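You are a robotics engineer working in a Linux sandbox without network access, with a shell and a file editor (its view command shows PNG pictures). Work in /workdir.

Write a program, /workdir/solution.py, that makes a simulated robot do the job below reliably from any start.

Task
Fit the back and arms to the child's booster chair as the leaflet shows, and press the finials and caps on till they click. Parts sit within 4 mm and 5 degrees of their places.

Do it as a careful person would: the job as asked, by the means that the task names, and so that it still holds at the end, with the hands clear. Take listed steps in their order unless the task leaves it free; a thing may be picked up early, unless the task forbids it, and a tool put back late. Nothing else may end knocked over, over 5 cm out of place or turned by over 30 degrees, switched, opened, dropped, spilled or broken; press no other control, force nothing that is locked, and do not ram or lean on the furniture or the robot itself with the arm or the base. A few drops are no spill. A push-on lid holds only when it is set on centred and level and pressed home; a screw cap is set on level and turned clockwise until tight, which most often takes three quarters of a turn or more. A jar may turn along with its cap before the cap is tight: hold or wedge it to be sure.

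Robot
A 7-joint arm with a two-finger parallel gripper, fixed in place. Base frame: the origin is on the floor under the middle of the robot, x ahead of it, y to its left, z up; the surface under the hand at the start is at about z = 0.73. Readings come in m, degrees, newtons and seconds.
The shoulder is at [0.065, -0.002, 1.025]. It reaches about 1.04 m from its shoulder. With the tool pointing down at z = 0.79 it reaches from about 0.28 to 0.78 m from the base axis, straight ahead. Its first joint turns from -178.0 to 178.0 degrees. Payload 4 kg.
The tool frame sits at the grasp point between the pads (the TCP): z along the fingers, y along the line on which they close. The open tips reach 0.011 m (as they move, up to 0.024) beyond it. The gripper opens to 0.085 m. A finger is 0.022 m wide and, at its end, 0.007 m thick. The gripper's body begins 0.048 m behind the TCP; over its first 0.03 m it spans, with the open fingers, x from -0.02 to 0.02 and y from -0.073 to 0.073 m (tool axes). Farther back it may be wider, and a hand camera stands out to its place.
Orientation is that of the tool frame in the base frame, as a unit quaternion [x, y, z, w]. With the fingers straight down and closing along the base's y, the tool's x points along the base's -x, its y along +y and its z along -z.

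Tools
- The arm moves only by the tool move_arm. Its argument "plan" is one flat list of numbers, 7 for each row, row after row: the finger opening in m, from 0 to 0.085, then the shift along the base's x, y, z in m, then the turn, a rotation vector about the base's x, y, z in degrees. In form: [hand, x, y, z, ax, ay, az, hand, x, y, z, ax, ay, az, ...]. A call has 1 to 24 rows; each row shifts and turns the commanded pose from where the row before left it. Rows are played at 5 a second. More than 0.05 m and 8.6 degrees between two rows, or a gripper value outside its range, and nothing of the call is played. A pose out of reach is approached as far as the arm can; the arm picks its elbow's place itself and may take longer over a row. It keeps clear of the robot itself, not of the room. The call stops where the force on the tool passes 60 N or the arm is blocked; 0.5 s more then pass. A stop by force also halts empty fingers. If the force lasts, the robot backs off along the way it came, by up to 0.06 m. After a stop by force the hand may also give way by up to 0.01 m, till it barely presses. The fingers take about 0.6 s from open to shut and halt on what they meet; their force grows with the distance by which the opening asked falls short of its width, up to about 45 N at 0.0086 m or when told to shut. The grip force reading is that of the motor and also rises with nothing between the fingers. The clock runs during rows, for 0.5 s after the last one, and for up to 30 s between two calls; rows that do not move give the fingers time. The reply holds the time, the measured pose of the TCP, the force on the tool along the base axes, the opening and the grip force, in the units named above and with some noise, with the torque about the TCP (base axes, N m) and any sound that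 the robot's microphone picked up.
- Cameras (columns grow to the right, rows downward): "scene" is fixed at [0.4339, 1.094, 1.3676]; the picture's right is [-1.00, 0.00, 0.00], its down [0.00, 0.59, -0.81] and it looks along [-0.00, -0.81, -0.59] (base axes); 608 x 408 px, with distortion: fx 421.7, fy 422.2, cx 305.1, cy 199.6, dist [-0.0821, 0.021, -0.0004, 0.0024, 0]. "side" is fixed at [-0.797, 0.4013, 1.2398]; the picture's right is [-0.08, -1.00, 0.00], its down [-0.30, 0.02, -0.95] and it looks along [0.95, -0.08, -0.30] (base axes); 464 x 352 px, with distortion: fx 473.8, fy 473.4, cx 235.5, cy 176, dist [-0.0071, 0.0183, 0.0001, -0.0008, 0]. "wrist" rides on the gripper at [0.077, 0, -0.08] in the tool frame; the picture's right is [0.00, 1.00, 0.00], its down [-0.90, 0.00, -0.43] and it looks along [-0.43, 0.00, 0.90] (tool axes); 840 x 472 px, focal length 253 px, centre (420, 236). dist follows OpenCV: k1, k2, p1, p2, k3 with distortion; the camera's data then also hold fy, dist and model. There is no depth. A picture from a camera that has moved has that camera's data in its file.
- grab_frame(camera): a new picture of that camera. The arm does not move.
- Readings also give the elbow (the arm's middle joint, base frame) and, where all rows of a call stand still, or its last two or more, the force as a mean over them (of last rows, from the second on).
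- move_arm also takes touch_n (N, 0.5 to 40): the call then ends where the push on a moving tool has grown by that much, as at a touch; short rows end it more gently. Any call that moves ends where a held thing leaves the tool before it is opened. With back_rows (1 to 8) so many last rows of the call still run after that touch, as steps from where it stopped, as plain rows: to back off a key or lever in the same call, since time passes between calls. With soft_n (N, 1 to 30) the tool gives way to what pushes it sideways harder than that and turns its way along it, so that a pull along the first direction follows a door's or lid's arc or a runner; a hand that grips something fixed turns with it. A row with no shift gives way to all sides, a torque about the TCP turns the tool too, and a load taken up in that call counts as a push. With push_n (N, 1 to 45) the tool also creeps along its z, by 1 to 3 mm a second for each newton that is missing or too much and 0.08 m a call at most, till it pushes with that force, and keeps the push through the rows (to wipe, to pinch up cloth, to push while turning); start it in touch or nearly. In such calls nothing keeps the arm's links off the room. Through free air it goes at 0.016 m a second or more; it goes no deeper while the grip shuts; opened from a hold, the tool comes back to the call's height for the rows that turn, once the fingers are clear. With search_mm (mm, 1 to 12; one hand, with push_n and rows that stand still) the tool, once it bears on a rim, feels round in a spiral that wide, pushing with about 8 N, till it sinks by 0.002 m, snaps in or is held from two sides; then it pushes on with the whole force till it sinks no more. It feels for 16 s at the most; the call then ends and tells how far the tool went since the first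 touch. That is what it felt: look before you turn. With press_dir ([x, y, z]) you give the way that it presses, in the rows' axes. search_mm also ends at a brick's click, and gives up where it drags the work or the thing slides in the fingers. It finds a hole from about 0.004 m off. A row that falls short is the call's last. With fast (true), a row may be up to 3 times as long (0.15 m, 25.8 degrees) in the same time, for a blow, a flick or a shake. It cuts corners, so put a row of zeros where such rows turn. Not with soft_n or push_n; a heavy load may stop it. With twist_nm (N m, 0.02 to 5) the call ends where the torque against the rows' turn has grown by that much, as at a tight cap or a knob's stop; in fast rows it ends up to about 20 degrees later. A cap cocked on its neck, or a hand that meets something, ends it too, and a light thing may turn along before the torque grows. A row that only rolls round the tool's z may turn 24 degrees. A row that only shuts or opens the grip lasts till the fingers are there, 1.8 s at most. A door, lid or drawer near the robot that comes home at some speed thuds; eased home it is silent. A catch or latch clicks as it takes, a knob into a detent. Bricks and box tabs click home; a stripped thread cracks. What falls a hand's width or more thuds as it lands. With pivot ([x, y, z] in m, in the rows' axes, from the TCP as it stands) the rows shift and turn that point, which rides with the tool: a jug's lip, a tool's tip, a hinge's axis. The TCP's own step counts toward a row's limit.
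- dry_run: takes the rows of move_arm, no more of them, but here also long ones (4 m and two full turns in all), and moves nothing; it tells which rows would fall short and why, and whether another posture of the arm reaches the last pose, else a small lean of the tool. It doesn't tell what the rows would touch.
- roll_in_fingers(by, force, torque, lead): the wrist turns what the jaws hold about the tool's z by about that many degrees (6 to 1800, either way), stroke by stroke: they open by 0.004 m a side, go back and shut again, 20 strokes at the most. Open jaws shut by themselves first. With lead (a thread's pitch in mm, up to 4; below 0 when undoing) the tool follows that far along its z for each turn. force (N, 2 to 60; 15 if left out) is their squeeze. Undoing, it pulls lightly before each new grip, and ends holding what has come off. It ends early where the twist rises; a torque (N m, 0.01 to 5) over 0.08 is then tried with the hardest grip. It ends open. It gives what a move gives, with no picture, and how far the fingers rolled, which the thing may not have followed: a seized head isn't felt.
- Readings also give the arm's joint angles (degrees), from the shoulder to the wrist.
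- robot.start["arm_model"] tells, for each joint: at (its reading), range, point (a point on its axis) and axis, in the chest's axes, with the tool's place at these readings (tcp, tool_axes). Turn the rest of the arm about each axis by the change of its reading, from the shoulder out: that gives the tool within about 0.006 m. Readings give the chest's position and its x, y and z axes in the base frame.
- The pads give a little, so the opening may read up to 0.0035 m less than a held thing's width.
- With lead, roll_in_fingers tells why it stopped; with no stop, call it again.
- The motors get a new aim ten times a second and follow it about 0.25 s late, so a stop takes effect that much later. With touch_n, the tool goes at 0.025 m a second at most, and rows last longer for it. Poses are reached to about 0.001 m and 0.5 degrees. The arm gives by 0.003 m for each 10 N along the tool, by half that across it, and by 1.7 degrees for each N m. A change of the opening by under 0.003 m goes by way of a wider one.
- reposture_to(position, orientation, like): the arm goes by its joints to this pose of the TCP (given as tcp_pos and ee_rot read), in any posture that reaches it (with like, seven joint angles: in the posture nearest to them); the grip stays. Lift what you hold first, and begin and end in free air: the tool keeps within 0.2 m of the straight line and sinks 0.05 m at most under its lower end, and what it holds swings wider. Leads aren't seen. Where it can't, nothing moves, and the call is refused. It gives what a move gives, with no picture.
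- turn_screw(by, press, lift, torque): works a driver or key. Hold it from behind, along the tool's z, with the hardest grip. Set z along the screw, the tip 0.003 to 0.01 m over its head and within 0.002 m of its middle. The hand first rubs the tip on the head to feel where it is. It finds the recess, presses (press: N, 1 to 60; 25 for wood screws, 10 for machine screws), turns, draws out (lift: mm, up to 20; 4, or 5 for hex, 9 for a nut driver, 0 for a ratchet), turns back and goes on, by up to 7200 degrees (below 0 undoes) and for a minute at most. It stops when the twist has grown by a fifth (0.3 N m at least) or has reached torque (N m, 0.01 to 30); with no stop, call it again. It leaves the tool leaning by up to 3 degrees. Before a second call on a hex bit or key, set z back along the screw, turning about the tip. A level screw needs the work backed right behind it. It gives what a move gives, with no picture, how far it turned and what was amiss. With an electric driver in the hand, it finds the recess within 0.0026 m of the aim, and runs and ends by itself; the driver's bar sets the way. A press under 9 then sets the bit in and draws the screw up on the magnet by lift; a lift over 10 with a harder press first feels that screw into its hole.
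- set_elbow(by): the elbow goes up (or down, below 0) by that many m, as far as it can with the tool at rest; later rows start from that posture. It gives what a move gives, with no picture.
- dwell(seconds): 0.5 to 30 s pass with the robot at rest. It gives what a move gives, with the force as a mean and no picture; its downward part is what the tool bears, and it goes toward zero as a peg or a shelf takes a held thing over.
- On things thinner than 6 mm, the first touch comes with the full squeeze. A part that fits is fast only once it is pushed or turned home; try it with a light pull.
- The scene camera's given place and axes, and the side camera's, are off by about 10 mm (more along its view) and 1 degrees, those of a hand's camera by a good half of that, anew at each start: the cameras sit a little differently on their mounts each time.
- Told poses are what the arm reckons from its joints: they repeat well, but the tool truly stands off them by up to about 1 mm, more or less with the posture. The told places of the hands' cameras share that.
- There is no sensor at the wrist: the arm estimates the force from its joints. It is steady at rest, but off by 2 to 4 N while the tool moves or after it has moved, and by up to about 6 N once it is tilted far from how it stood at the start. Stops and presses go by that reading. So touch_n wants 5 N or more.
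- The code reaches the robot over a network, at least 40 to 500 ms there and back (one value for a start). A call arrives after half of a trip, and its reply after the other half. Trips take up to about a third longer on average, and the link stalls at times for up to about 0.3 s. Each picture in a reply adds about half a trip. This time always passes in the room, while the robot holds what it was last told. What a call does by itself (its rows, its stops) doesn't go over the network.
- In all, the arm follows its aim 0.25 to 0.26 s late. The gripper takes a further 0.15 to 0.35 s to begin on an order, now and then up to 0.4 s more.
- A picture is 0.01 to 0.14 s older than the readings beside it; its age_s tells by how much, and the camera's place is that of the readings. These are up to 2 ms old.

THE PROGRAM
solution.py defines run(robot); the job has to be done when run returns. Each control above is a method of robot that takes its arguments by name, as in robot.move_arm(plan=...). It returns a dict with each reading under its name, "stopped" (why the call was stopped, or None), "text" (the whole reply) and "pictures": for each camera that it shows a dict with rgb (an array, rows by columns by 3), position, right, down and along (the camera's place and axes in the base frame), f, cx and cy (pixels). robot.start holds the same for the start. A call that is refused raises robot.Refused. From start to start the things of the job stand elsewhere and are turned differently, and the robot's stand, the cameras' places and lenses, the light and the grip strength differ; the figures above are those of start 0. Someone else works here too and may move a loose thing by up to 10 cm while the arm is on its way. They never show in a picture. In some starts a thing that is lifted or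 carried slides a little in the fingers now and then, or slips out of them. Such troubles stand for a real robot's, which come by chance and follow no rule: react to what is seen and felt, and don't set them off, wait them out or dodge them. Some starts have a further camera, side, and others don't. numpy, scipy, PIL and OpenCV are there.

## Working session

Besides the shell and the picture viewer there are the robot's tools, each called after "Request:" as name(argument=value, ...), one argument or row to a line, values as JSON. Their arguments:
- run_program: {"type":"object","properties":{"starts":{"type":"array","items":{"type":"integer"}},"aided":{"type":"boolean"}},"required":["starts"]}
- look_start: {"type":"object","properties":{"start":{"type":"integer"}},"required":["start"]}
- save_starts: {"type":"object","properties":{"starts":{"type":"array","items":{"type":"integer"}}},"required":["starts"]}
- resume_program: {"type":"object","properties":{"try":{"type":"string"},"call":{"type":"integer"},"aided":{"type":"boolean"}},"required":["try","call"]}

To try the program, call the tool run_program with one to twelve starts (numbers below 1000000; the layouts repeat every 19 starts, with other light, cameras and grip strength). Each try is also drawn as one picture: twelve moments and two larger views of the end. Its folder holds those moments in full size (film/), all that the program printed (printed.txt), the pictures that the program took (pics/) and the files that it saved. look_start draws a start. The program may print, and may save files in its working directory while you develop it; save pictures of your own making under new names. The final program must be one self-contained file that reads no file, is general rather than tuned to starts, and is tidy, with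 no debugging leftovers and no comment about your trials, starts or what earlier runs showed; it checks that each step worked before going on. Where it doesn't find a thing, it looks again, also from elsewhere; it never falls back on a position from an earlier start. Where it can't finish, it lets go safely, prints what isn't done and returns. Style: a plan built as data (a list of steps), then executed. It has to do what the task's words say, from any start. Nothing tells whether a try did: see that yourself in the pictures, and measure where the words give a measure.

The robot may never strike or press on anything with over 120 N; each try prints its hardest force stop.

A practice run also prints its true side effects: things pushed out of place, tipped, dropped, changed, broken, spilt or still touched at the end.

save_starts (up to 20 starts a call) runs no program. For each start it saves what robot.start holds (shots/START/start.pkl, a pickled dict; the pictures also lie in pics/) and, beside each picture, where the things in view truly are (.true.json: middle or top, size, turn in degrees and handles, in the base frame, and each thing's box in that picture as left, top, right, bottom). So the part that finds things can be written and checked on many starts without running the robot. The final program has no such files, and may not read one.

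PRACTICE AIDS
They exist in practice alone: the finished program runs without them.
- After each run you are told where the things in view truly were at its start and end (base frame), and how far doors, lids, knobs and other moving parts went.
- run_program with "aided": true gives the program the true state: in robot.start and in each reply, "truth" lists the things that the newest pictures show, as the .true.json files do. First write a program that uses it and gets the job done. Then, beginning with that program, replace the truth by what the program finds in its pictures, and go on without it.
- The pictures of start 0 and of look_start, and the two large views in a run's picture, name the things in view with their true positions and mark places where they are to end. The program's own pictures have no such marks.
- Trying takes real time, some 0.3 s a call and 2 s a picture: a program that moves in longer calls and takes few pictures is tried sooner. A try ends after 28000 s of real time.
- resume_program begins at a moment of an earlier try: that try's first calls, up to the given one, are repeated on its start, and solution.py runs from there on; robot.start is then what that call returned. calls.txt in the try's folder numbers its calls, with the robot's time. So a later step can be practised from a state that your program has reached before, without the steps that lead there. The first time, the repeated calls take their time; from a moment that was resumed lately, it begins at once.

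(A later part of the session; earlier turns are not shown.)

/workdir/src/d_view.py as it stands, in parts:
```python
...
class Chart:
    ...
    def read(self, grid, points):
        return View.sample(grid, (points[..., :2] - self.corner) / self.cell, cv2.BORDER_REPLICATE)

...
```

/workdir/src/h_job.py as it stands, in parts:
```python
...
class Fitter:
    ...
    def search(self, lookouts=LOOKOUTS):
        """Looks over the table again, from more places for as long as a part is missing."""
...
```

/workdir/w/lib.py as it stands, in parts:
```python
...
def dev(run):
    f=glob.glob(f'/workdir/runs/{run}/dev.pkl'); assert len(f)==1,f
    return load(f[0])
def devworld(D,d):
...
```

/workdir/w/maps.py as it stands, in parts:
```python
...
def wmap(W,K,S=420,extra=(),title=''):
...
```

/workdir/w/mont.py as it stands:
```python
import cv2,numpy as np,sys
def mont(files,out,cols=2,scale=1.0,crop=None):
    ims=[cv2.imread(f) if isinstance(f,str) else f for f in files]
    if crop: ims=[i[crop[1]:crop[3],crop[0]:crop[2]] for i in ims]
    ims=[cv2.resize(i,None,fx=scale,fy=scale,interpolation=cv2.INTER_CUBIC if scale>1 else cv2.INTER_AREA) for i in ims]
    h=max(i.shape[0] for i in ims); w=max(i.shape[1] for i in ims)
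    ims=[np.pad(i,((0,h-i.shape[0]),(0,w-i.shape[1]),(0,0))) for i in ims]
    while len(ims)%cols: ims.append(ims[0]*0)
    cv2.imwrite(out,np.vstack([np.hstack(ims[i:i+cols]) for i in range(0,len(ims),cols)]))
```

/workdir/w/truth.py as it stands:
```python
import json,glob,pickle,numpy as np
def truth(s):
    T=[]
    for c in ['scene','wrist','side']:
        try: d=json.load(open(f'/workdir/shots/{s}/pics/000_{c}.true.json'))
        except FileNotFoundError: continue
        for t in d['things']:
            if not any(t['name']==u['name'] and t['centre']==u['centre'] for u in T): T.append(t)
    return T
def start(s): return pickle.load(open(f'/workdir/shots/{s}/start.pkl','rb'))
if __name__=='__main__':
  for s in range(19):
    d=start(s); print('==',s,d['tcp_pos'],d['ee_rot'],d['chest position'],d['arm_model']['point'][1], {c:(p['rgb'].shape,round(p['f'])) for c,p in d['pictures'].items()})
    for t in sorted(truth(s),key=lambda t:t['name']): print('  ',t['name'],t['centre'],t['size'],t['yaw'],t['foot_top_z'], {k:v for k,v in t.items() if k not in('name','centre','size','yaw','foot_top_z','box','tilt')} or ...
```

```bash
cd /workdir; sed -n 204,290p runs/030_start129/dev.txt | cut -c1-210; cat w/pv.py w/plan_t.py
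```

```text
[107 204.6] == fit (state 37) armrest 
[107 204.6] == take (state 38) cost 4.7 armrest 0 None
[108 208.2]   move 8  [0.7009 0.8208] [ 72 -30  20   0] F [-1.5, 1.5, 0.4] T [-0.02, -0.24, -0.02] gap 44.8
[109 208.2] PIC 33 wrist
[110 209.5]   move 1  [0.7021 0.8166] [ 73 -30  20   0] F [-1.2, 2.6, 1.9] T [-0.28, -0.15, -0.03] gap 44.8
[111 213.0]   move 13 {'touch_n': 9.0} [0.7023 0.7573] [ 73 -30  20   0] F [-1.6, 0.2, 1.2] T [-0.11, -0.12, -0.01] gap 44.5
[112 214.9]   move 1  [0.7023 0.757 ] [ 73 -29  20   0] F [-1.6, 1.4, 0.2] T [-0.24, -0.13, -0.06] gap 30.1
[113 216.2]   move 3  [0.702 0.797] [ 73 -29  20   0] F [-1.2, 1.0, -1.8] T [-0.02, -0.25, 0.0] gap 30.1
[113 216.2] == set_down (state 39) cost 4.7 armrest 0 seat
[114 220.2]   move 14  [0.6807 1.0159] [56 75 20  0] F [-1.7, 2.1, -1.6] T [-0.01, -0.25, -0.02] gap 30.1
[114 220.2] == lower (state 40) seat 
[115 220.2] PIC 34 wrist
[115 220.2]     fit chair  sup 0.66 n 432 [-1.2 -0.1  0.1  0.  -0.   0. ] lean 0.0
[115 220.2]     held armrest sup 0.80 ends 0.51 n 47 pads [ 0.2  1.1 -0. ] origin [ 0.7  1.2 -4. ] [ 0.  -4.6 -0.1] lean 4.9 z 0.9931
[115 220.2]        true-held [-2.4 -0.6  3.3] tilt 0
[116 223.2]   move 9 {'touch_n': 9.0} [0.6815 1.0035] [56 75 25  0] F [-2.2, 2.8, -0.5] T [-0.29, -0.28, 0.12] gap 30.1
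[117 223.2] PIC 35 wrist
[117 223.2]     fit chair  sup 0.72 n 367 [ 0.3  0.  -0.1  0.1 -0.   0.2] lean 0.1
[117 223.2]     held armrest sup 0.79 ends 0.43 n 49 pads [-0.   0.1  0.2] origin [-0.1 -0.3  0.2] [-0.1  0.   0.5] lean 0.3 z 0.9766
[117 223.2]        true-held [-3.2 -0.6  2.3] tilt 5
[118 227.6]   move 16 {'touch_n': 9.0} [0.6806 0.9626] [56 75 24  0] F [-0.1, 1.9, -0.5] T [-0.25, 0.11, 0.12] gap 30.1
[119 227.6] PIC 36 wrist
[119 227.6]     fit chair  sup 0.70 n 383 [-0.4  0.1  0.1  0.  -0.  -0.2] lean 0.0
[119 227.6]     held armrest sup 0.74 ends 0.41 n 49 pads [-0.  -0.1 -0.1] origin [-0.1  0.   0.4] [ 0.   0.6 -0.1] lean 0.4 z 0.9357
[119 227.6]        true-held [-3.1 -0.1  1.4] tilt 4
[120 230.5]   move 8 {'touch_n': 9.0} [0.682  0.9463] [56 75 24  0] F [-0.7, 2.0, -0.5] T [-0.09, 0.0, 0.22] gap 30.1
[121 230.5] PIC 37 wrist
[121 230.5]     fit chair  sup 0.71 n 374 [-0.3 -0.2 -0.2  0.  -0.   0.1] lean 0.0
[121 230.5]     held armrest sup 0.66 ends 0.39 n 54 pads [-0.5 -0.2 -0.2] origin [-0.9  0.5  6.6] [ 0.2  7.9 -0.9] lean 7.9 z 0.9133
[121 230.5]        true-held [-1.3  0.2 -3.8] tilt 4
[122 232.9]   move 6 {'touch_n': 15.0} [0.6828 0.963 ] [56 75 16  0] F [-1.2, -0.5, -3.3] T [0.2, 0.01, 0.0] gap 30.1
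[123 232.9] PIC 38 wrist
[123 232.9]     fit chair  sup 0.67 n 461 [ 0.8  0.2 -0.2  0.1 -0.   0. ] lean 0.1
[123 232.9]     held armrest sup 0.64 ends 0.47 n 57 pads [ 0.1 -0.6  0. ] origin [ 0.1 -1.  -0.6] [-0.1 -0.7  0.5] lean 0.5 z 0.9362
[123 232.9]        true-held [-1.7  0.2 -3.6] tilt 4
[124 235.9]   move 8 {'touch_n': 9.0} [0.6826 0.9455] [56 75 17  0] F [-2.1, 0.6, 0.4] T [-0.08, -0.14, 0.01] gap 30.1
[125 235.9] PIC 39 wrist
[125 235.9]     fit chair  sup 0.69 n 442 [-0.3  0.1 -0.1  0.1 -0.1  0. ] lean 0.1
[125 235.9]     held armrest sup 0.79 ends 0.45 n 44 pads [0.8 1.1 0.2] origin [  3.    1.4 -14. ] [  0.  -16.7  -0.4] lean 16.7 z 0.9327
[125 235.9]        true-held [-7.  -0.8  9.7] tilt 3
[126 239.6]   move 12 {'touch_n': 15.0} [0.6797 0.9872] [56 75 33  0] F [-0.4, 0.0, -3.4] T [0.32, 0.23, 0.03] gap 30.1
[127 239.6] PIC 40 wrist
[127 239.6]     fit chair  sup 0.81 n 292 [-0.3 -0.3  0.1  0.  -0.  -0.1] lean 0.0
[127 239.6]     held armrest sup 0.69 ends 0.28 n 46 pads [-0.4 -0.1  0.2] origin [-2.1 -0.6  7.6] [-0.2  8.9  0.6] lean 8.6 z 0.9547
[127 239.6]        true-held [-3.3 -0.1  2. ] tilt 13
[128 243.9]   move 16 {'touch_n': 9.0} [0.6816 0.9461] [56 75 25  0] F [1.1, -1.1, 0.7] T [0.08, 0.24, 0.1] gap 30.1
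[129 243.9] PIC 41 wrist
[129 243.9]     fit chair  sup 0.74 n 376 [-0.2 -0.1  0.3 -0.  -0.1 -0.1] lean 0.1
[129 243.9]     held armrest sup 0.66 ends 0.36 n 53 pads [-0.4 -0.6 -0.2] origin [-0.9 -0.   6.4] [ 0.2  7.7 -0.7] lean 7.8 z 0.9132
[129 243.9]        true-held [-1.6  0.2 -4. ] tilt 5
[130 246.4]   move 6 {'touch_n': 15.0} [0.6829 0.9637] [56 74 17  0] F [-1.4, -1.1, -3.6] T [0.35, -0.02, -0.1] gap 30.1
[131 246.4] PIC 42 wrist
[131 246.4]     fit chair  sup 0.66 n 449 [ 0.4  0.1  0.1 -0.  -0.1  0. ] lean 0.1
[131 246.4]     held armrest sup 0.63 ends 0.45 n 54 pads [ 0.  -0.1  0. ] origin [ 0.  -0.7 -0.3] [-0.1 -0.4  0.7] lean 0.5 z 0.9368
[131 246.4]        true-held [-2.2  0.7 -3.1] tilt 3
[132 249.2]   move 8 {'touch_n': 9.0} [0.6823 0.9469] [56 75 17  0] F [-0.9, -1.4, 2.8] T [0.12, -0.05, 0.14] gap 30.1
[133 249.2] PIC 43 wrist
[133 249.2]     fit chair  sup 0.67 n 451 [ 0.3  0.3 -0.   0.  -0.   0. ] lean 0.0
[133 249.2]     held armrest sup 0.68 ends 0.43 n 49 pads [0.7 0.7 0.1] origin [  2.3   0.9 -11.5] [  0.1 -13.5  -0.3] lean 13.6 z 0.9314
[133 249.2]        true-held [-5.3 -0.7  7.9] tilt 3
[134 252.5]   move 10 {'touch_n': 15.0} [0.6802 0.9808] [56 75 31  0] F [-1.0, -0.6, -1.6] T [0.21, 0.05, -0.13] gap 30.1
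[135 252.5] PIC 44 wrist
[135 252.5]     fit chair  sup 0.80 n 325 [-0.2 -0.2 -0.1  0.1 -0.   0. ] lean 0.1
[135 252.5]     held armrest sup 0.82 ends 0.56 n 44 pads [-0.1 -0.6 -0. ] origin [ 0.1 -1.2 -0.7] [-0.2 -0.8  0.7] lean 1.0 z 0.9560
[135 252.5]        true-held [-5.7  0.8  8. ] tilt 11
[136 256.6]   move 14 {'touch_n': 9.0} [0.6794 0.9446] [56 76 31  0] F [-3.3, 0.7, 3.3] T [-0.26, -0.55, -0.08] gap 30.1
[137 256.6] PIC 45 wrist
[137 256.6]     fit chair  sup 0.77 n 336 [-0.3 -0.2 -0.1 -0.  -0.  -0.1] lean 0.0
[137 256.6]     held armrest sup 0.92 ends 0.62 n 39 pads [0.6 0.9 0.1] origin [ 3.9  1.7 -8.4] [  0.3 -10.6  -0.9] lean 10.9 z 0.9285
[137 256.6]        true-held [-5.7 -0.1  2.7] tilt 2
[138 259.8]   move 9 {'touch_n': 15.0} [0.6798 0.9723] [56 75 43  0] F [-1.6, 0.2, -1.6] T [0.21, 0.09, -0.13] gap 30.1
[139 259.8] PIC 46 wrist
[139 259.8]     fit chair  sup 0.76 n 265 [-0.1 -0.3  0.1  0.  -0.   0. ] lean 0.0
[139 259.8]     held armrest sup 0.91 ends 0.78 n 40 pads [-0.4 -0.4 -0. ] origin [-1.9 -0.2  3.4] [ 0.1  4.5 -0.1] lean 5.0 z 0.9446
[139 259.8]        true-held [-2.6 -0.5  0.9] tilt 9
[140 263.5]   move 12 {'touch_n': 9.0} [0.6827 0.9437] [56 75 38  0] F [-0.8, -0.9, -0.3] T [0.09, -0.03, -0.17] gap 30.1
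[141 263.5] PIC 47 wrist
[141 263.5]     fit chair  sup 0.73 n 301 [ 0.   0.6 -0.3  0.1 -0.   0. ] lean 0.1
[141 263.5]     held armrest sup 0.90 ends 0.73 n 40 pads [0. 0. 0.] origin [ 0.4 -0.3 -0.9] [-0.1 -1.2  0.4] lean 1.1 z 0.9201
[141 263.5]        true-held [-3.7  0.2  0.9] tilt 4
[142 266.5]   move 9 {'touch_n': 9.0} [0.6824 0.9224] [56 75 39  0] F [0.2, 0.0, 1.1] T [-0.07, -0.03, 0.08] gap 30.1
[143 266.5] PIC 48 wrist
[143 266.5]     fit chair  sup 0.72 n 295 [-0.   0.1 -0.1  0.  -0.  -0.1] lean 0.1
[143 266.5]     held armrest sup 0.90 ends 0.74 n 41 pads [ 0.1 -0.1 -0. ] origin [ 0.1  0.2 -0.1] [ 0.1 -0.1 -0.3] lean 0.1 z 0.8982
[143 266.5]        true-held [-3.6 -0.7  1. ] tilt 6
[144 269.7]   move 9 {'touch_n': 9.0} [0.6821 0.904 ] [56 75 39  0] F [-1.8, 0.0, 1.9] T [-0.14, -0.17, -0.08] gap 30.1
[145 269.7] PIC 49 wrist
from lib import *
run,i=sys.argv[1],[int(a) for a in sys.argv[2].split(',')]
D=dev(run); ims=[]
for j in i:
    v,W=devview(D,j)
    names=sys.argv[3].split(',') if len(sys.argv)>3 else None
    items=[(t.kind,t.pose) for t in W.things if names is None or t.kind.name in names]
    ims.append(draw(v,items,size=(1200,700) if len(i)==1 else (700,450),box=None if names else (0,0,840,472)))
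H=max(m.shape[0] for m in ims); Wd=max(m.shape[1] for m in ims)
ims=[cv2.copyMakeBorder(m,0,H-m.shape[0],0,Wd-m.shape[1],0) for m in ims]
if len(ims)>1:
    if len(ims)%2: ims.append(0*ims[0])
    im=np.vstack([np.hstack(ims[k:k+2]) for k in range(0,len(ims),2)])
else: im=ims[0]
cv2.imwrite('a.png',im)
from lib import *
class Sim(Fitter):
    def __init__(s,W,K):
        s.world,s.kin,s.planner=W,K,Planner(W,K); s.log=[]; s.costs=[]; s.arm=FakeArm()
    def take(s,c):
        if c.cost>9 or c.thing.kind is RAIL: s.log.append(f'{c.thing.kind.name[:6]} {c.cost:.0f} {np.round(s.kin.polar(c.thing.pose*c.grasp)[[3,4,5]]).astype(int)}')
    def set_down(s,c):
        c.thing.put(c.target,c.host)
        if c.host is not s.world.seat: s.log.append('park '+c.thing.kind.name[:3])
    def verify(s,t): t.fitted=True
    def pull(s,c):
        s.log.append(f'pull {c.thing.kind.name} {norm(c.target.p-c.thing.pose.p)*1000:.0f}'); c.thing.put(c.target)
if __name__=='__main__':
  for n in [int(a) for a in sys.argv[1:]] or range(19):
    W,K=world_of(n); S=Sim(W,K); t=time.time()
    try:
        S.draw_seat_near(); S.lay_out()
        for k,p in CHAIR:
            if W.spare(k): S.fit(k,p)
    except Trouble as e: S.log.append('!!'+str(e))
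    print(n,f'{time.time()-t:.0f}s','; '.join(S.log),flush=True)
```

```bash
cd /workdir; grep -n "==\|!!" runs/030_start115/dev.txt | cut -c1-150 | head -50; cd w; cat > t.py <<'E'
from lib import *
from maps import wmap
ims=[]
for run,k in (('030_start115',0),('030_start129',0),('030_start129',-1)):
    D=dev(run); S=[s for s in D['states'] if s['name']=='fit' and s['step']==7]; W=devworld(D,S[k]); ims.append(wmap(W,W.kin,S=450,title=run))
cv2.imwrite('a.png',np.hstack(ims))
E
python3 t.py
```

```text
1:[  0   0.0] == survey (state 0)
28:[ 16  32.9] == draw_seat_near (state 1)
29:[ 16  32.9] == lay_out (state 2)
30:[ 16  32.9] == fit (state 3) back post 
31:[ 16  32.9] == take (state 4) cost 2.0 back post 0 None
39:[ 22  58.5] == set_down (state 5) cost 2.0 back post 0 seat
41:[ 23  61.8] == lower (state 6) seat 
56:[ 28  68.1] == press (state 7) seat  0
58:[ 29  69.9] == let_go (state 8)  seat
61:[ 31  73.1] == verify (state 9) back post
65:[ 32  73.1] == fit (state 10) back post 
66:[ 32  73.1] == take (state 11) cost 1.7 back post 0 None
74:[ 38  84.7] == set_down (state 12) cost 1.7 back post 0 seat
76:[ 39  87.1] == lower (state 13) seat 
91:[ 44  93.5] == press (state 14) seat  0
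93:[ 45  95.6] == let_go (state 15)  seat
96:[ 47  98.2] == verify (state 16) back post
100:[ 48  98.2] == fit (state 17) arm post 
101:[ 48  98.2] == take (state 18) cost 1.2 arm post 0 None
109:[ 54 107.0] == set_down (state 19) cost 1.2 arm post 0 seat
111:[ 55 112.7] == lower (state 20) seat 
126:[ 60 119.3] == press (state 21) seat  0
128:[ 61 121.0] == let_go (state 22)  seat
131:[ 63 123.7] == verify (state 23) arm post
135:[ 64 123.7] == fit (state 24) arm post 
136:[ 64 123.7] == take (state 25) cost 0.2 arm post 0 None
144:[ 70 135.2] == set_down (state 26) cost 0.2 arm post 0 seat
146:[ 71 138.7] == lower (state 27) seat 
161:[ 76 145.9] == press (state 28) seat  0
163:[ 77 147.7] == let_go (state 29)  seat
166:[ 79 149.9] == verify (state 30) arm post
170:[ 80 149.9] == fit (state 31) armrest 
171:[ 80 149.9] == rearrange (state 32) armrest 
172:[ 80 149.9] == take (state 33) cost 40.9 armrest 0 None
179:[ 86 162.7] == set_down (state 34) cost 40.9 armrest 0 None
182:[ 88 167.1] == let_go (state 35)  None
185:[ 90 169.7] == rearrange (state 36) armrest 
186:[ 90 169.7] == take (state 37) cost 41.3 armrest 0 None
194:[ 97 181.8] == set_down (state 38) cost 41.3 armrest 0 None
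198:[100 190.7] == let_go (state 39)  None
201:[102 192.7] == rearrange (state 40) armrest 
202:[102 192.7] == take (state 41) cost 41.3 armrest 0 None
209:[108 203.6] == set_down (state 42) cost 41.3 armrest 0 None
212:[110 207.1] == let_go (state 43)  None
215:[112 209.3] == rearrange (state 44) armrest 
216:[112 209.3] == take (state 45) cost 41.3 armrest 0 None
223:[118 220.4] == set_down (state 46) cost 41.3 armrest 0 None
226:[120 223.6] == let_go (state 47)  None
229:[122 226.2] == rearrange (state 48) armrest 
230:[122 226.2] == take (state 49) cost 41.3 armrest 0 None
```

View /workdir/w/a.png

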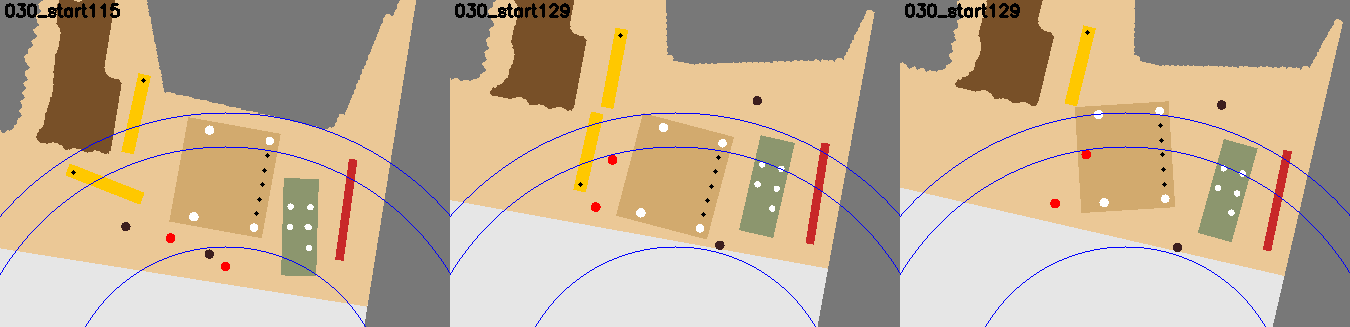

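```bash
cd /workdir/w; python3 pv.py 030_start129 34,37,39,43 armrest,"back post","arm post"
```

```text
(no output)
```

View /workdir/w/a.png

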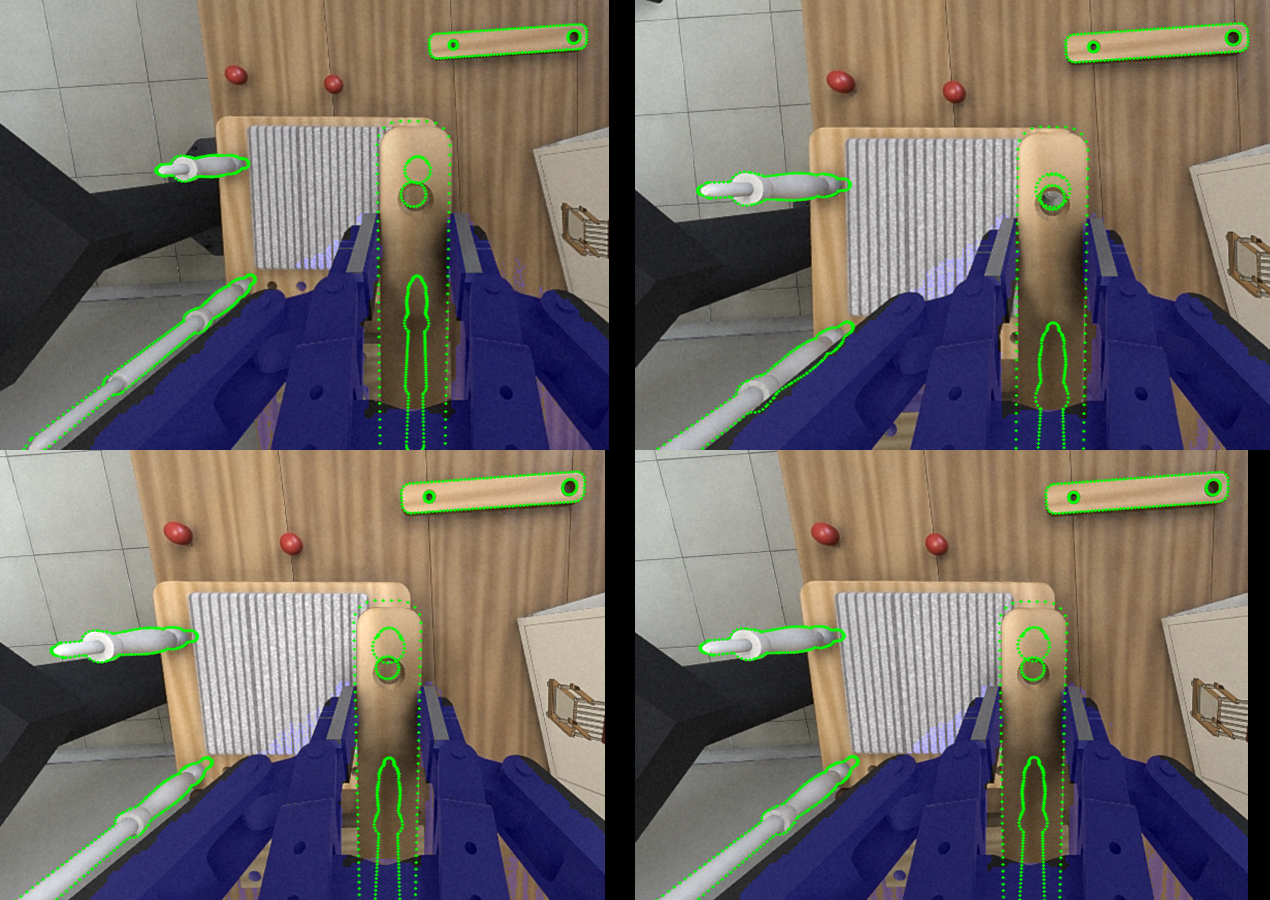

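```bash
cd /workdir; cat > w/t.py <<'E'
import glob,re
for d in sorted(glob.glob('/workdir/runs/0[23]*/dev.txt')):
    L=open(d).read().splitlines()
    for i,l in enumerate(L):
        if '== lower' in l:
            blk=L[i+1:i+6]
            h=[x for x in blk if 'held armrest' in x]; t=[x for x in blk if 'true-held' in x]
            if h and t:
                n=0
                for x in L[i+1:]:
                    if '==' in x: break
                    n+='PIC' in x
                pose=re.search(r'\[([^\]]*)\] F',L[i-1])
                print(d.split('/')[-2],n,pose and pose.group(1),h[0][29:].replace('origin','o'),t[0][28:])
E
python3 w/t.py | cut -c1-190; sed -n 396,420p runs/030_start129/dev.txt | cut -c1-200; cd w; python3 pv.py 030_start129 33,1,2,4 armrest
```

```text
021_start42 8  64 -19  10   0 sup 0.74 ends 0.47 n 116 pads [ 1.3 -0.   0. ] o [1.  0.2 0.6] [-0.1 -1.1  0.4] lean 1.2 z 0.9889  [ 0.5 -0.2 -0.2] tilt 0
021_start5 4  55 -88  30   0 sup 0.78 ends 0.76 n 86 pads [-0.5 -0.3  0. ] o [-0.5 -0.4  0.1] [-0.1  0.1  0.4] lean 0.4 z 0.9887  [ 0.4 -0.1  0.8] tilt 0
021_start5 4  56  91 -10   0 sup 0.81 ends 0.71 n 136 pads [2.2 0.1 0.1] o [2.3 0.1 0.1] [-0.3  0.3  0.3] lean 0.1 z 0.9881  [-0.4 -0.1 -1. ] tilt 0
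021_start54 4 51 -8 20  0 sup 0.81 ends 0.64 n 135 pads [0.1 1.  0.7] o [0.3 0.9 0.5] [ 0.   0.5 -0.1] lean 0.6 z 0.9890  [ 2.2 -0.6 -0.4] tilt 0
021_start54 4 28 15 10  0 sup 0.66 ends 0.50 n 108 pads [0.3 0.  0.1] o [-0.1  0.5  0.7] [-0.4 -1.2  0.7] lean 1.4 z 0.9886  [0.6 0.7 0.5] tilt 0
021_start58 4 56 79 20  0 sup 0.78 ends 0.60 n 77 pads [ 0.7  0.2 -0. ] o [ 0.9 -0.2 -1.7] [-0.3 -1.9  0.5] lean 1.8 z 0.9909  [-0.4  0.3  1.7] tilt 0
021_start58 4   59 -105   10    0 sup 0.65 ends 0.39 n 119 pads [-0.9  0.1  0.2] o [-1.1 -0.   0.5] [ 0.  -0.5 -0.1] lean 0.6 z 0.9873  [ 1.3  1.3 -1.6] tilt 0
021_start60 4  56 -11  10   0 sup 0.89 ends 0.82 n 103 pads [ 3.8 -0.3  0.7] o [ 3.8 -0.2  0.8] [ 0.2 -0.1  0.2] lean 0.6 z 0.9889  [-1.9 -0.5  0.4] tilt 0
021_start60 14 32 12 10  0 sup 0.53 ends 0.40 n 113 pads [-1.2 -0.5  0.2] o [-1.2 -0.4  0.2] [-0.2 -0.   0.2] lean 0.3 z 0.9885  [ 2.  -0.1 -1.3] tilt 1
021_start9 4  60 -13  10   0 sup 0.75 ends 0.62 n 132 pads [ 0.7 -0.5 -0.3] o [ 0.8 -0.5 -0.4] [0.1 0.1 0.2] lean 0.2 z 0.9897  [1.1 0.2 0.8] tilt 0
021_start9 4 36 11 19  0 sup 0.76 ends 0.67 n 134 pads [ 0.9 -1.1 -0.2] o [-1.2 -1.1  2.7] [-0.  -3.8 -0. ] lean 4.3 z 0.9854  [0.  0.7 0.3] tilt 4
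024_start12 12  49 -79  21   0 sup 0.74 ends 0.35 n 71 pads [-1.6  0.4  2.9] o [-1.4  0.3  3. ] [-0.1  1.2  0.4] lean 1.5 z 0.9864  [ 1.6 -0.1 -3.4] tilt 0
024_start12 8  47 103  10   0 sup 0.80 ends 0.54 n 63 pads [-1.1 -0.2  4.2] o [-1.3 -0.3  3.4] [-0.  -1.5  0.3] lean 1.5 z 0.9860  [ 0.9 -0.5 -3. ] tilt 0
025_start12 14 49 98 10  0 sup 0.78 ends 0.58 n 67 pads [ 0.  -0.6  0.1] o [ 0.7 -0.6  2.6] [-0.   4.7  0. ] lean 4.8 z 0.9868  [-0.7 -0.7 -2.5] tilt 0
025_start12 8  46 -79  10   0 sup 0.70 ends 0.38 n 86 pads [-0.8  0.4  2.2] o [-0.9  0.2  2.4] [ 0.  -0.3 -0.3] lean 0.6 z 0.9859  [ 2.7  0.2 -1.9] tilt 1
025_start2 9  70 -24  21   0 sup 0.82 ends 0.80 n 76 pads [-1.7  0.2  4.1] o [-1.5  0.2  4.2] [-0.   0.7 -0.1] lean 1.0 z 0.9855  [ 1.3  0.5 -3.5] tilt 0
025_start2 8 49 -4 20  0 sup 0.76 ends 0.79 n 83 pads [-1.9  0.5  5. ] o [-2.2  0.5  5.1] [-0.  -0.9 -0.1] lean 0.7 z 0.9833  [ 0.9  1.1 -2.7] tilt 1
025_start60 8  56 -11  10   0 sup 0.88 ends 0.84 n 80 pads [ 0.1 -0.4  0.4] o [ 0.1 -0.4  0.4] [0. 0. 0.] lean 0.3 z 0.9877  [ 1.   0.1 -0.3] tilt 0
025_start60 8 32 12 10  0 sup 0.62 ends 0.41 n 80 pads [ 0.  -0.7  0.1] o [ 0.  -0.7  0. ] [ 0.   0.1 -0.1] lean 0.4 z 0.9899  [ 0.7  1.3 -0.1] tilt 1
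026_start12 10  49 101 -10   0 sup 0.71 ends 0.62 n 90 pads [ 0.4 -0.3  0. ] o [ 0.3 -0.2  0.1] [ 0.  -0.5  0.2] lean 0.7 z 0.9879  [-0.5 -0.6 -0.2] tilt 0
026_start12 16  47 103  10   0 sup 0.67 ends 0.51 n 68 pads [-0.3  0.3 -0. ] o [ 0.6 -0.5  3.5] [-0.2  6.7  1.6] lean 6.8 z 0.9849  [-0.4 -0.4 -3.4] tilt 1
026_start2 8  70 -25  20   0 sup 0.75 ends 0.78 n 71 pads [-0.   0.7  0.1] o [-0.1  0.7  0.1] [ 0.1 -0.2 -0.3] lean 0.5 z 0.9895  [ 0.8 -0.1 -0.4] tilt 0
026_start2 8 49 -4 20  0 sup 0.75 ends 0.79 n 85 pads [-1.5  0.3  3. ] o [-0.8  0.3  2.8] [ 0.   2.1 -0.3] lean 2.4 z 0.9868  [ 1.5  1.5 -3. ] tilt 0
026_start42 8  63 -18  10   0 sup 0.90 ends 0.86 n 81 pads [ 0.2 -0.1  0.8] o [ 0.  -0.3  1. ] [ 0.  -0.4 -0.3] lean 0.5 z 0.9887  [-0.2  0.1 -0.5] tilt 0
026_start42 8 37  8 10  0 sup 0.90 ends 0.85 n 81 pads [ 0.1 -0.3  0.7] o [ 0.1 -0.1  0.7] [-0.   0.   0.4] lean 0.1 z 0.9886  [ 0.3 -0.2 -0.5] tilt 0
026_start9 8  60 -13  10   0 sup 0.87 ends 0.82 n 82 pads [ 0.  -0.5  0.1] o [-0.1 -0.6  0.3] [ 0.  -0.4 -0.3] lean 0.2 z 0.9898  [ 0.  -0.2 -0.4] tilt 0
026_start9 8 36 11 20  0 sup 0.97 ends 0.81 n 89 pads [-1.7 -0.3  1.6] o [-1.5 -0.5  1.4] [ 0.1  0.4 -0.2] lean 0.3 z 0.9883  [ 3.   0.2 -0.9] tilt 0
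028_start1 10 56 79 20  0 sup 0.98 ends 0.52 n 43 pads [-0.  -0.3  0. ] o [-0.   0.  -0.4] [ 0.1 -0.4 -0.3] lean 0.4 z 0.9881  [ 0.3 -2.1  0. ] tilt 1
028_start1 8   60 -106   10    0 sup 0.81 ends 0.32 n 79 pads [0.1 0.4 0.2] o [-0.3  0.6  0.7] [-0.  -1.1  0.3] lean 1.4 z 0.9874  [ 1.1  1.4 -1.6] tilt 0
028_start2 8  71 -25  10   0 sup 0.83 ends 0.79 n 83 pads [-0.   0.3  0.2] o [0.  0.4 0.1] [-0.1  0.1  0.2] lean 0.4 z 0.9880  [ 0.7  1.1 -2. ] tilt 1
028_start2 8 49 -4 20  0 sup 0.84 ends 0.82 n 80 pads [0.  0.3 0.1] o [-0.3  0.3  0.2] [-0.  -0.9 -0.1] lean 0.9 z 0.9885  [-0.3  1.2 -0.8] tilt 0
029_start10 8  64 -17  10   0 sup 0.90 ends 0.84 n 74 pads [ 0.  -0.4  0.1] o [ 0.1 -0.6  0.1] [ 0.1  0.1 -0.4] lean 0.3 z 0.9889  [ 1.  -1.  -0.1] tilt 1
029_start10 8 41  6  9  0 sup 0.72 ends 0.73 n 62 pads [ 0.1 -0.4  0.4] o [-0.  -0.4  0.7] [ 0.1 -0.4 -0.1] lean 0.8 z 0.9869  [ 1.   0.4 -1.1] tilt 1
029_start11 8  73 -28  10   0 sup 0.93 ends 0.91 n 90 pads [ 0.1 -0.1  0.3] o [ 0.2 -0.1  0.2] [-0.1  0.5 -0.2] lean 0.6 z 0.9888  [ 1.9  0.1 -0. ] tilt 0
029_start13 16 39 97 10  0 sup 0.79 ends 0.53 n 73 pads [ 0.1 -0.4  0.4] o [-0.  -0.1  0.6] [ 0.  -0.3  0.6] lean 0.5 z 0.9876  [ 2.  -0.6 -0.2] tilt 0
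029_start13 10  41 -84  20   0 sup 0.80 ends 0.51 n 47 pads [0.1 0.6 0. ] o [0.1 0.6 1.5] [-0.   1.6 -0. ] lean 1.7 z 0.9882  [-0.3  1.2 -1.1] tilt 0
029_start14 10  62 164 -10   0 sup 0.48 ends 0.29 n 90 pads [-0.6  0.2 -0. ] o [-0.8  0.4 -0.2] [-0.  -0.8 -1. ] lean 0.9 z 0.9895  [ 1.6 -0.9  0.1] tilt 0
029_start14 8 38  8 10  0 sup 0.76 ends 0.77 n 74 pads [ 0.  -0.8  0.1] o [ 0.  -0.8  0.2] [ 0.  -0.1  0. ] lean 0.1 z 0.9892  [ 0.6  0.9 -0.8] tilt 0
029_start7 8  21 -22  10   0 sup 0.91 ends 0.86 n 83 pads [0.1 0.1 0.5] o [0.  0.1 0.7] [ 0.  -0.3  0. ] lean 0.4 z 0.9876  [-0.1  0.2 -0.6] tilt 0
029_start7 8 -1 -1 10  0 sup 0.95 ends 0.91 n 92 pads [-0.   0.3  0.3] o [-0.1  0.3  0.3] [ 0.  -0.2 -0.2] lean 0.3 z 0.9886  [ 0.7  0.3 -0.4] tilt 0
030_start114 14  62 -12  10   0 sup 0.85 ends 0.50 n 79 pads [ 0.3 -0.9  0.1] o [-1.4 -0.9  2.7] [ 0.  -5.3  0.1] lean 5.4 z 0.9864  [ 0.8 -0.6  0.4] tilt 3
030_start114 8 32 18 10  0 sup 0.94 ends 0.88 n 77 pads [-0.  -1.3 -0.1] o [ 0.  -1.1 -0.2] [0.  0.2 0.4] lean 0.4 z 0.9876  [ 0.8 -0.1 -0.4] tilt 0
030_start116 10  70 -24  19   0 sup 0.90 ends 0.81 n 61 pads [ 0.  -0.4  0. ] o [-0.1 -0.5 -0.1] [-0.  -0.7  0.1] lean 1.2 z 0.9902  [-0.6  0.3 -0.1] tilt 1
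030_start116 26 49 -4 20  0 sup 0.89 ends 0.85 n 74 pads [-1.4  0.2  4.8] o [-0.7  0.1  4.4] [ 0.1  2.4 -0.5] lean 2.4 z 0.9850  [ 0.8  1.  -4.1] tilt 0
030_start118 8  63 -18  11   0 sup 0.87 ends 0.81 n 77 pads [ 0.1 -0.3  0. ] o [ 0.1 -0.4 -0. ] [ 0.   0.1 -0.1] lean 0.4 z 0.9895  [0.3 0.4 0.4] tilt 0
030_start118 8 37  8 10  0 sup 0.80 ends 0.78 n 77 pads [ 0.1 -0.5  0.5] o [ 0.1 -0.5  0.4] [-0.  0. -0.] lean 0.4 z 0.9885  [ 0.7  0.6 -0.6] tilt 0
030_start121 8  21 -22  10   0 sup 0.90 ends 0.78 n 92 pads [-0.1 -0.6  0.3] o [-0.1 -0.7  0.4] [-0.  -0.2 -0.1] lean 0.5 z 0.9894  [-0.7 -0.9 -0.9] tilt 0
030_start121 8 -1  0 10  0 sup 0.83 ends 0.80 n 79 pads [ 0.  -0.9 -0. ] o [-0.  -0.9  0. ] [ 0.  -0.2 -0.3] lean 0.3 z 0.9886  [-0.3 -0.2 -0.6] tilt 0
030_start123 8  60 -13  10   0 sup 0.92 ends 0.85 n 80 pads [ 0.1 -0.5  0.3] o [ 0.1 -0.5  0.3] [ 0.  -0.   0.1] lean 0.2 z 0.9898  [ 0.3  0.1 -0.3] tilt 0
030_start123 8 36 11 21  0 sup 0.92 ends 0.67 n 76 pads [-1.8 -0.9  3. ] o [-1.4 -1.1  2.5] [ 0.1  0.6 -0.2] lean 1.0 z 0.9875  [ 3.9  0.4 -1.4] tilt 0
030_start124 8  64 -16  10   0 sup 0.82 ends 0.82 n 81 pads [0.1 0.5 0.8] o [0.2 0.4 0.5] [ 0.   0.5 -0.2] lean 0.4 z 0.9879  [ 1.8 -0.3 -0.9] tilt 1
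030_start124 8 42  5 10  0 sup 0.85 ends 0.73 n 80 pads [0.1 0.4 0.4] o [0.  0.5 0.5] [-0.  -0.2  0.3] lean 0.3 z 0.9891  [ 1.  -0.3 -0.8] tilt 0
030_start127 10 39 97 10  0 sup 0.92 ends 0.86 n 80 pads [ 0.1 -0.2  1. ] o [ 0.  -0.1  1.1] [-0.1 -0.3  0.2] lean 0.5 z 0.9873  [ 0.1  0.5 -0.9] tilt 1
030_start127 8  41 -85  20   0 sup 0.74 ends 0.53 n 54 pads [-0.2  0.1  0. ] o [-0.2  0.6  0.5] [ 0.1  0.6 -0.6] lean 0.5 z 0.9893  [-0.2 -1.5 -1. ] tilt 0
030_start128 8  61 164 -10   0 sup 0.63 ends 0.54 n 93 pads [ 0.3  0.1 -0.2] o [ 0.5  0.2 -0.1] [-0.   0.4 -0.6] lean 0.4 z 0.9885  [-0.8  0.5  0.5] tilt 1
030_start128 8   38 -172   20    0 sup 0.80 ends 0.51 n 57 pads [-0.1 -0.1  0.1] o [-0.1  0.5  2. ] [ 0.1  2.1 -0.6] lean 1.9 z 0.9863  [-0.8  0.9 -0.2] tilt 4
030_start129 31 56 75 20  0 sup 0.80 ends 0.51 n 47 pads [ 0.2  1.1 -0. ] o [ 0.7  1.2 -4. ] [ 0.  -4.6 -0.1] lean 4.9 z 0.9931  [-2.4 -0.6  3.3] tilt 0
030_start129 31 57 78 29  0 sup 0.86 ends 0.59 n 47 pads [-0.   0.9  0.1] o [ 0.6  0.9 -2.6] [-0.  -3.2  0. ] lean 3.4 z 0.9917  [-2.3  0.7  1.7] tilt 0
030_start131 8  10 -90  10   0 sup 0.85 ends 0.84 n 81 pads [-0.  -0.3 -0. ] o [ 0.  -0.  -0.1] [-0.1  0.1  0.5] lean 0.3 z 0.9888  [-1.4 -0.6  0.4] tilt 0
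030_start131 12 12 88 20  0 sup 0.69 ends 0.38 n 44 pads [0.  0.2 0.1] o [ 0.   0.1 -0. ] [-0.  -0.1  0. ] lean 0.2 z 0.9898  [ 0.9  0.3 -0. ] tilt 0
030_start132 8  68 158   1   0 sup 0.85 ends 0.69 n 95 pads [-0.6 -0.7  2.5] o [-0.8 -0.6  2.2] [ 0.  -1.4 -0.2] lean 1.3 z 0.9860  [-0.4  0.5 -2.1] tilt 0
030_start132 10 47 -1  0  0 sup 0.81 ends 0.77 n 62 pads [-0.2 -0.3 -0.7] o [-0.  -0.2 -1.4] [0.  0.8 0.1] lean 0.8 z 0.9895  [0.6 0.  1.3] tilt 0
[192 343.9]   move 2  [0.6742 0.7845] [ 75 -57  42   0] F [-1.3, 1.7, 0.0] T [-0.19, -0.15, -0.24] gap 48.0
[192 343.9] == take (state 48) cost 6.7 armrest 0 None
[193 345.2]   move 2  [0.6761 0.8204] [ 74 -57  31   0] F [-1.0, 0.4, 0.3] T [0.01, -0.17, -0.03] gap 44.8
[194 345.2] PIC 70 wrist
[195 346.6]   move 1  [0.6756 0.8171] [ 75 -57  30   0] F [-0.3, 0.4, -0.2] T [0.0, -0.06, 0.07] gap 44.8
[196 349.9]   move 13 {'touch_n': 9.0} [0.6756 0.7575] [ 75 -57  30   0] F [-2.6, 1.6, 1.2] T [-0.18, -0.23, -0.07] gap 44.8
[197 351.3]   move 1  [0.6755 0.7577] [ 75 -57  30   0] F [-2.3, 1.8, 0.6] T [-0.19, -0.22, -0.12] gap 30.1
[198 352.8]   move 3  [0.6757 0.7978] [ 75 -57  30   0] F [-1.8, 2.6, -1.3] T [-0.42, -0.5, -0.28] gap 30.1
[198 352.8] == set_down (state 49) cost 6.7 armrest 0 seat
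[199 358.4]   move 18  [0.6876 1.0167] [57 78 29  0] F [-1.8, -1.1, -1.8] T [0.33, -0.06, -0.11] gap 30.1
[199 358.4] == lower (state 50) seat 
[200 358.4] PIC 71 wrist
[200 358.4]     fit chair  sup 0.75 n 328 [-1.2 -0.  -0.   0.  -0.   0. ] lean 0.1
[200 358.4]     held armrest sup 0.86 ends 0.59 n 47 pads [-0.   0.9  0.1] origin [ 0.6  0.9 -2.6] [-0.  -3.2  0. ] lean 3.4 z 0.9917
[200 358.4]        true-held [-2.3  0.7  1.7] tilt 0
[201 361.3]   move 8 {'touch_n': 9.0} [0.6873 1.005 ] [57 78 33  0] F [-1.9, -0.9, -0.4] T [0.21, -0.17, -0.15] gap 30.1
[202 361.3] PIC 72 wrist
[202 361.3]     fit chair  sup 0.76 n 308 [ 0.3 -0.2  0.1  0.  -0.1 -0. ] lean 0.1
[202 361.3]     held armrest sup 0.86 ends 0.51 n 47 pads [ 0.  -0.1  0. ] origin [ 0.1  0.1 -0.2] [ 0.1 -0.2 -0.2] lean 0.2 z 0.9777
[202 361.3]        true-held [-1.9 -0.2  1.8] tilt 3
[203 365.8]   move 16 {'touch_n': 9.0} [0.687  0.9633] [57 78 33  0] F [-2.1, -2.4, 0.7] T [0.33, -0.31, -0.27] gap 30.1
[204 365.8] PIC 73 wrist
[204 365.8]     fit chair  sup 0.74 n 322 [-0.2  0.3  0.   0.  -0.1 -0.1] lean 0.1
[204 365.8]     held armrest sup 0.86 ends 0.67 n 49 pads [ 0.  -0.1  0. ] origin [ 0.1 -0.2 -0.3] [-0.1 -0.3  0.2] lean 0.5 z 0.9362
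[204 365.8]        true-held [-2.4  0.1  2. ] tilt 3Traceback (most recent call last):
  File "/workdir/w/pv.py", line 8, in <module>
    ims.append(draw(v,items,size=(1200,700) if len(i)==1 else (700,450),box=None if names else (0,0,840,472)))
               ~~~~^^^^^^^^^^^^^^^^^^^^^^^^^^^^^^^^^^^^^^^^^^^^^^^^^^^^^^^^^^^^^^^^^^^^^^^^^^^^^^^^^^^^^^^^^^
  File "/workdir/w/lib.py", line 21, in draw
    E=np.vstack(E); H,W=view.rgb.shape[:2]
    return _nx.concatenate(arrs, 0, dtype=dtype, casting=casting)
           ~~~~~~~~~~~~~~~^^^^^^^^^^^^^^^^^^^^^^^^^^^^^^^^^^^^^^^
ValueError: need at least one array to concatenate
```

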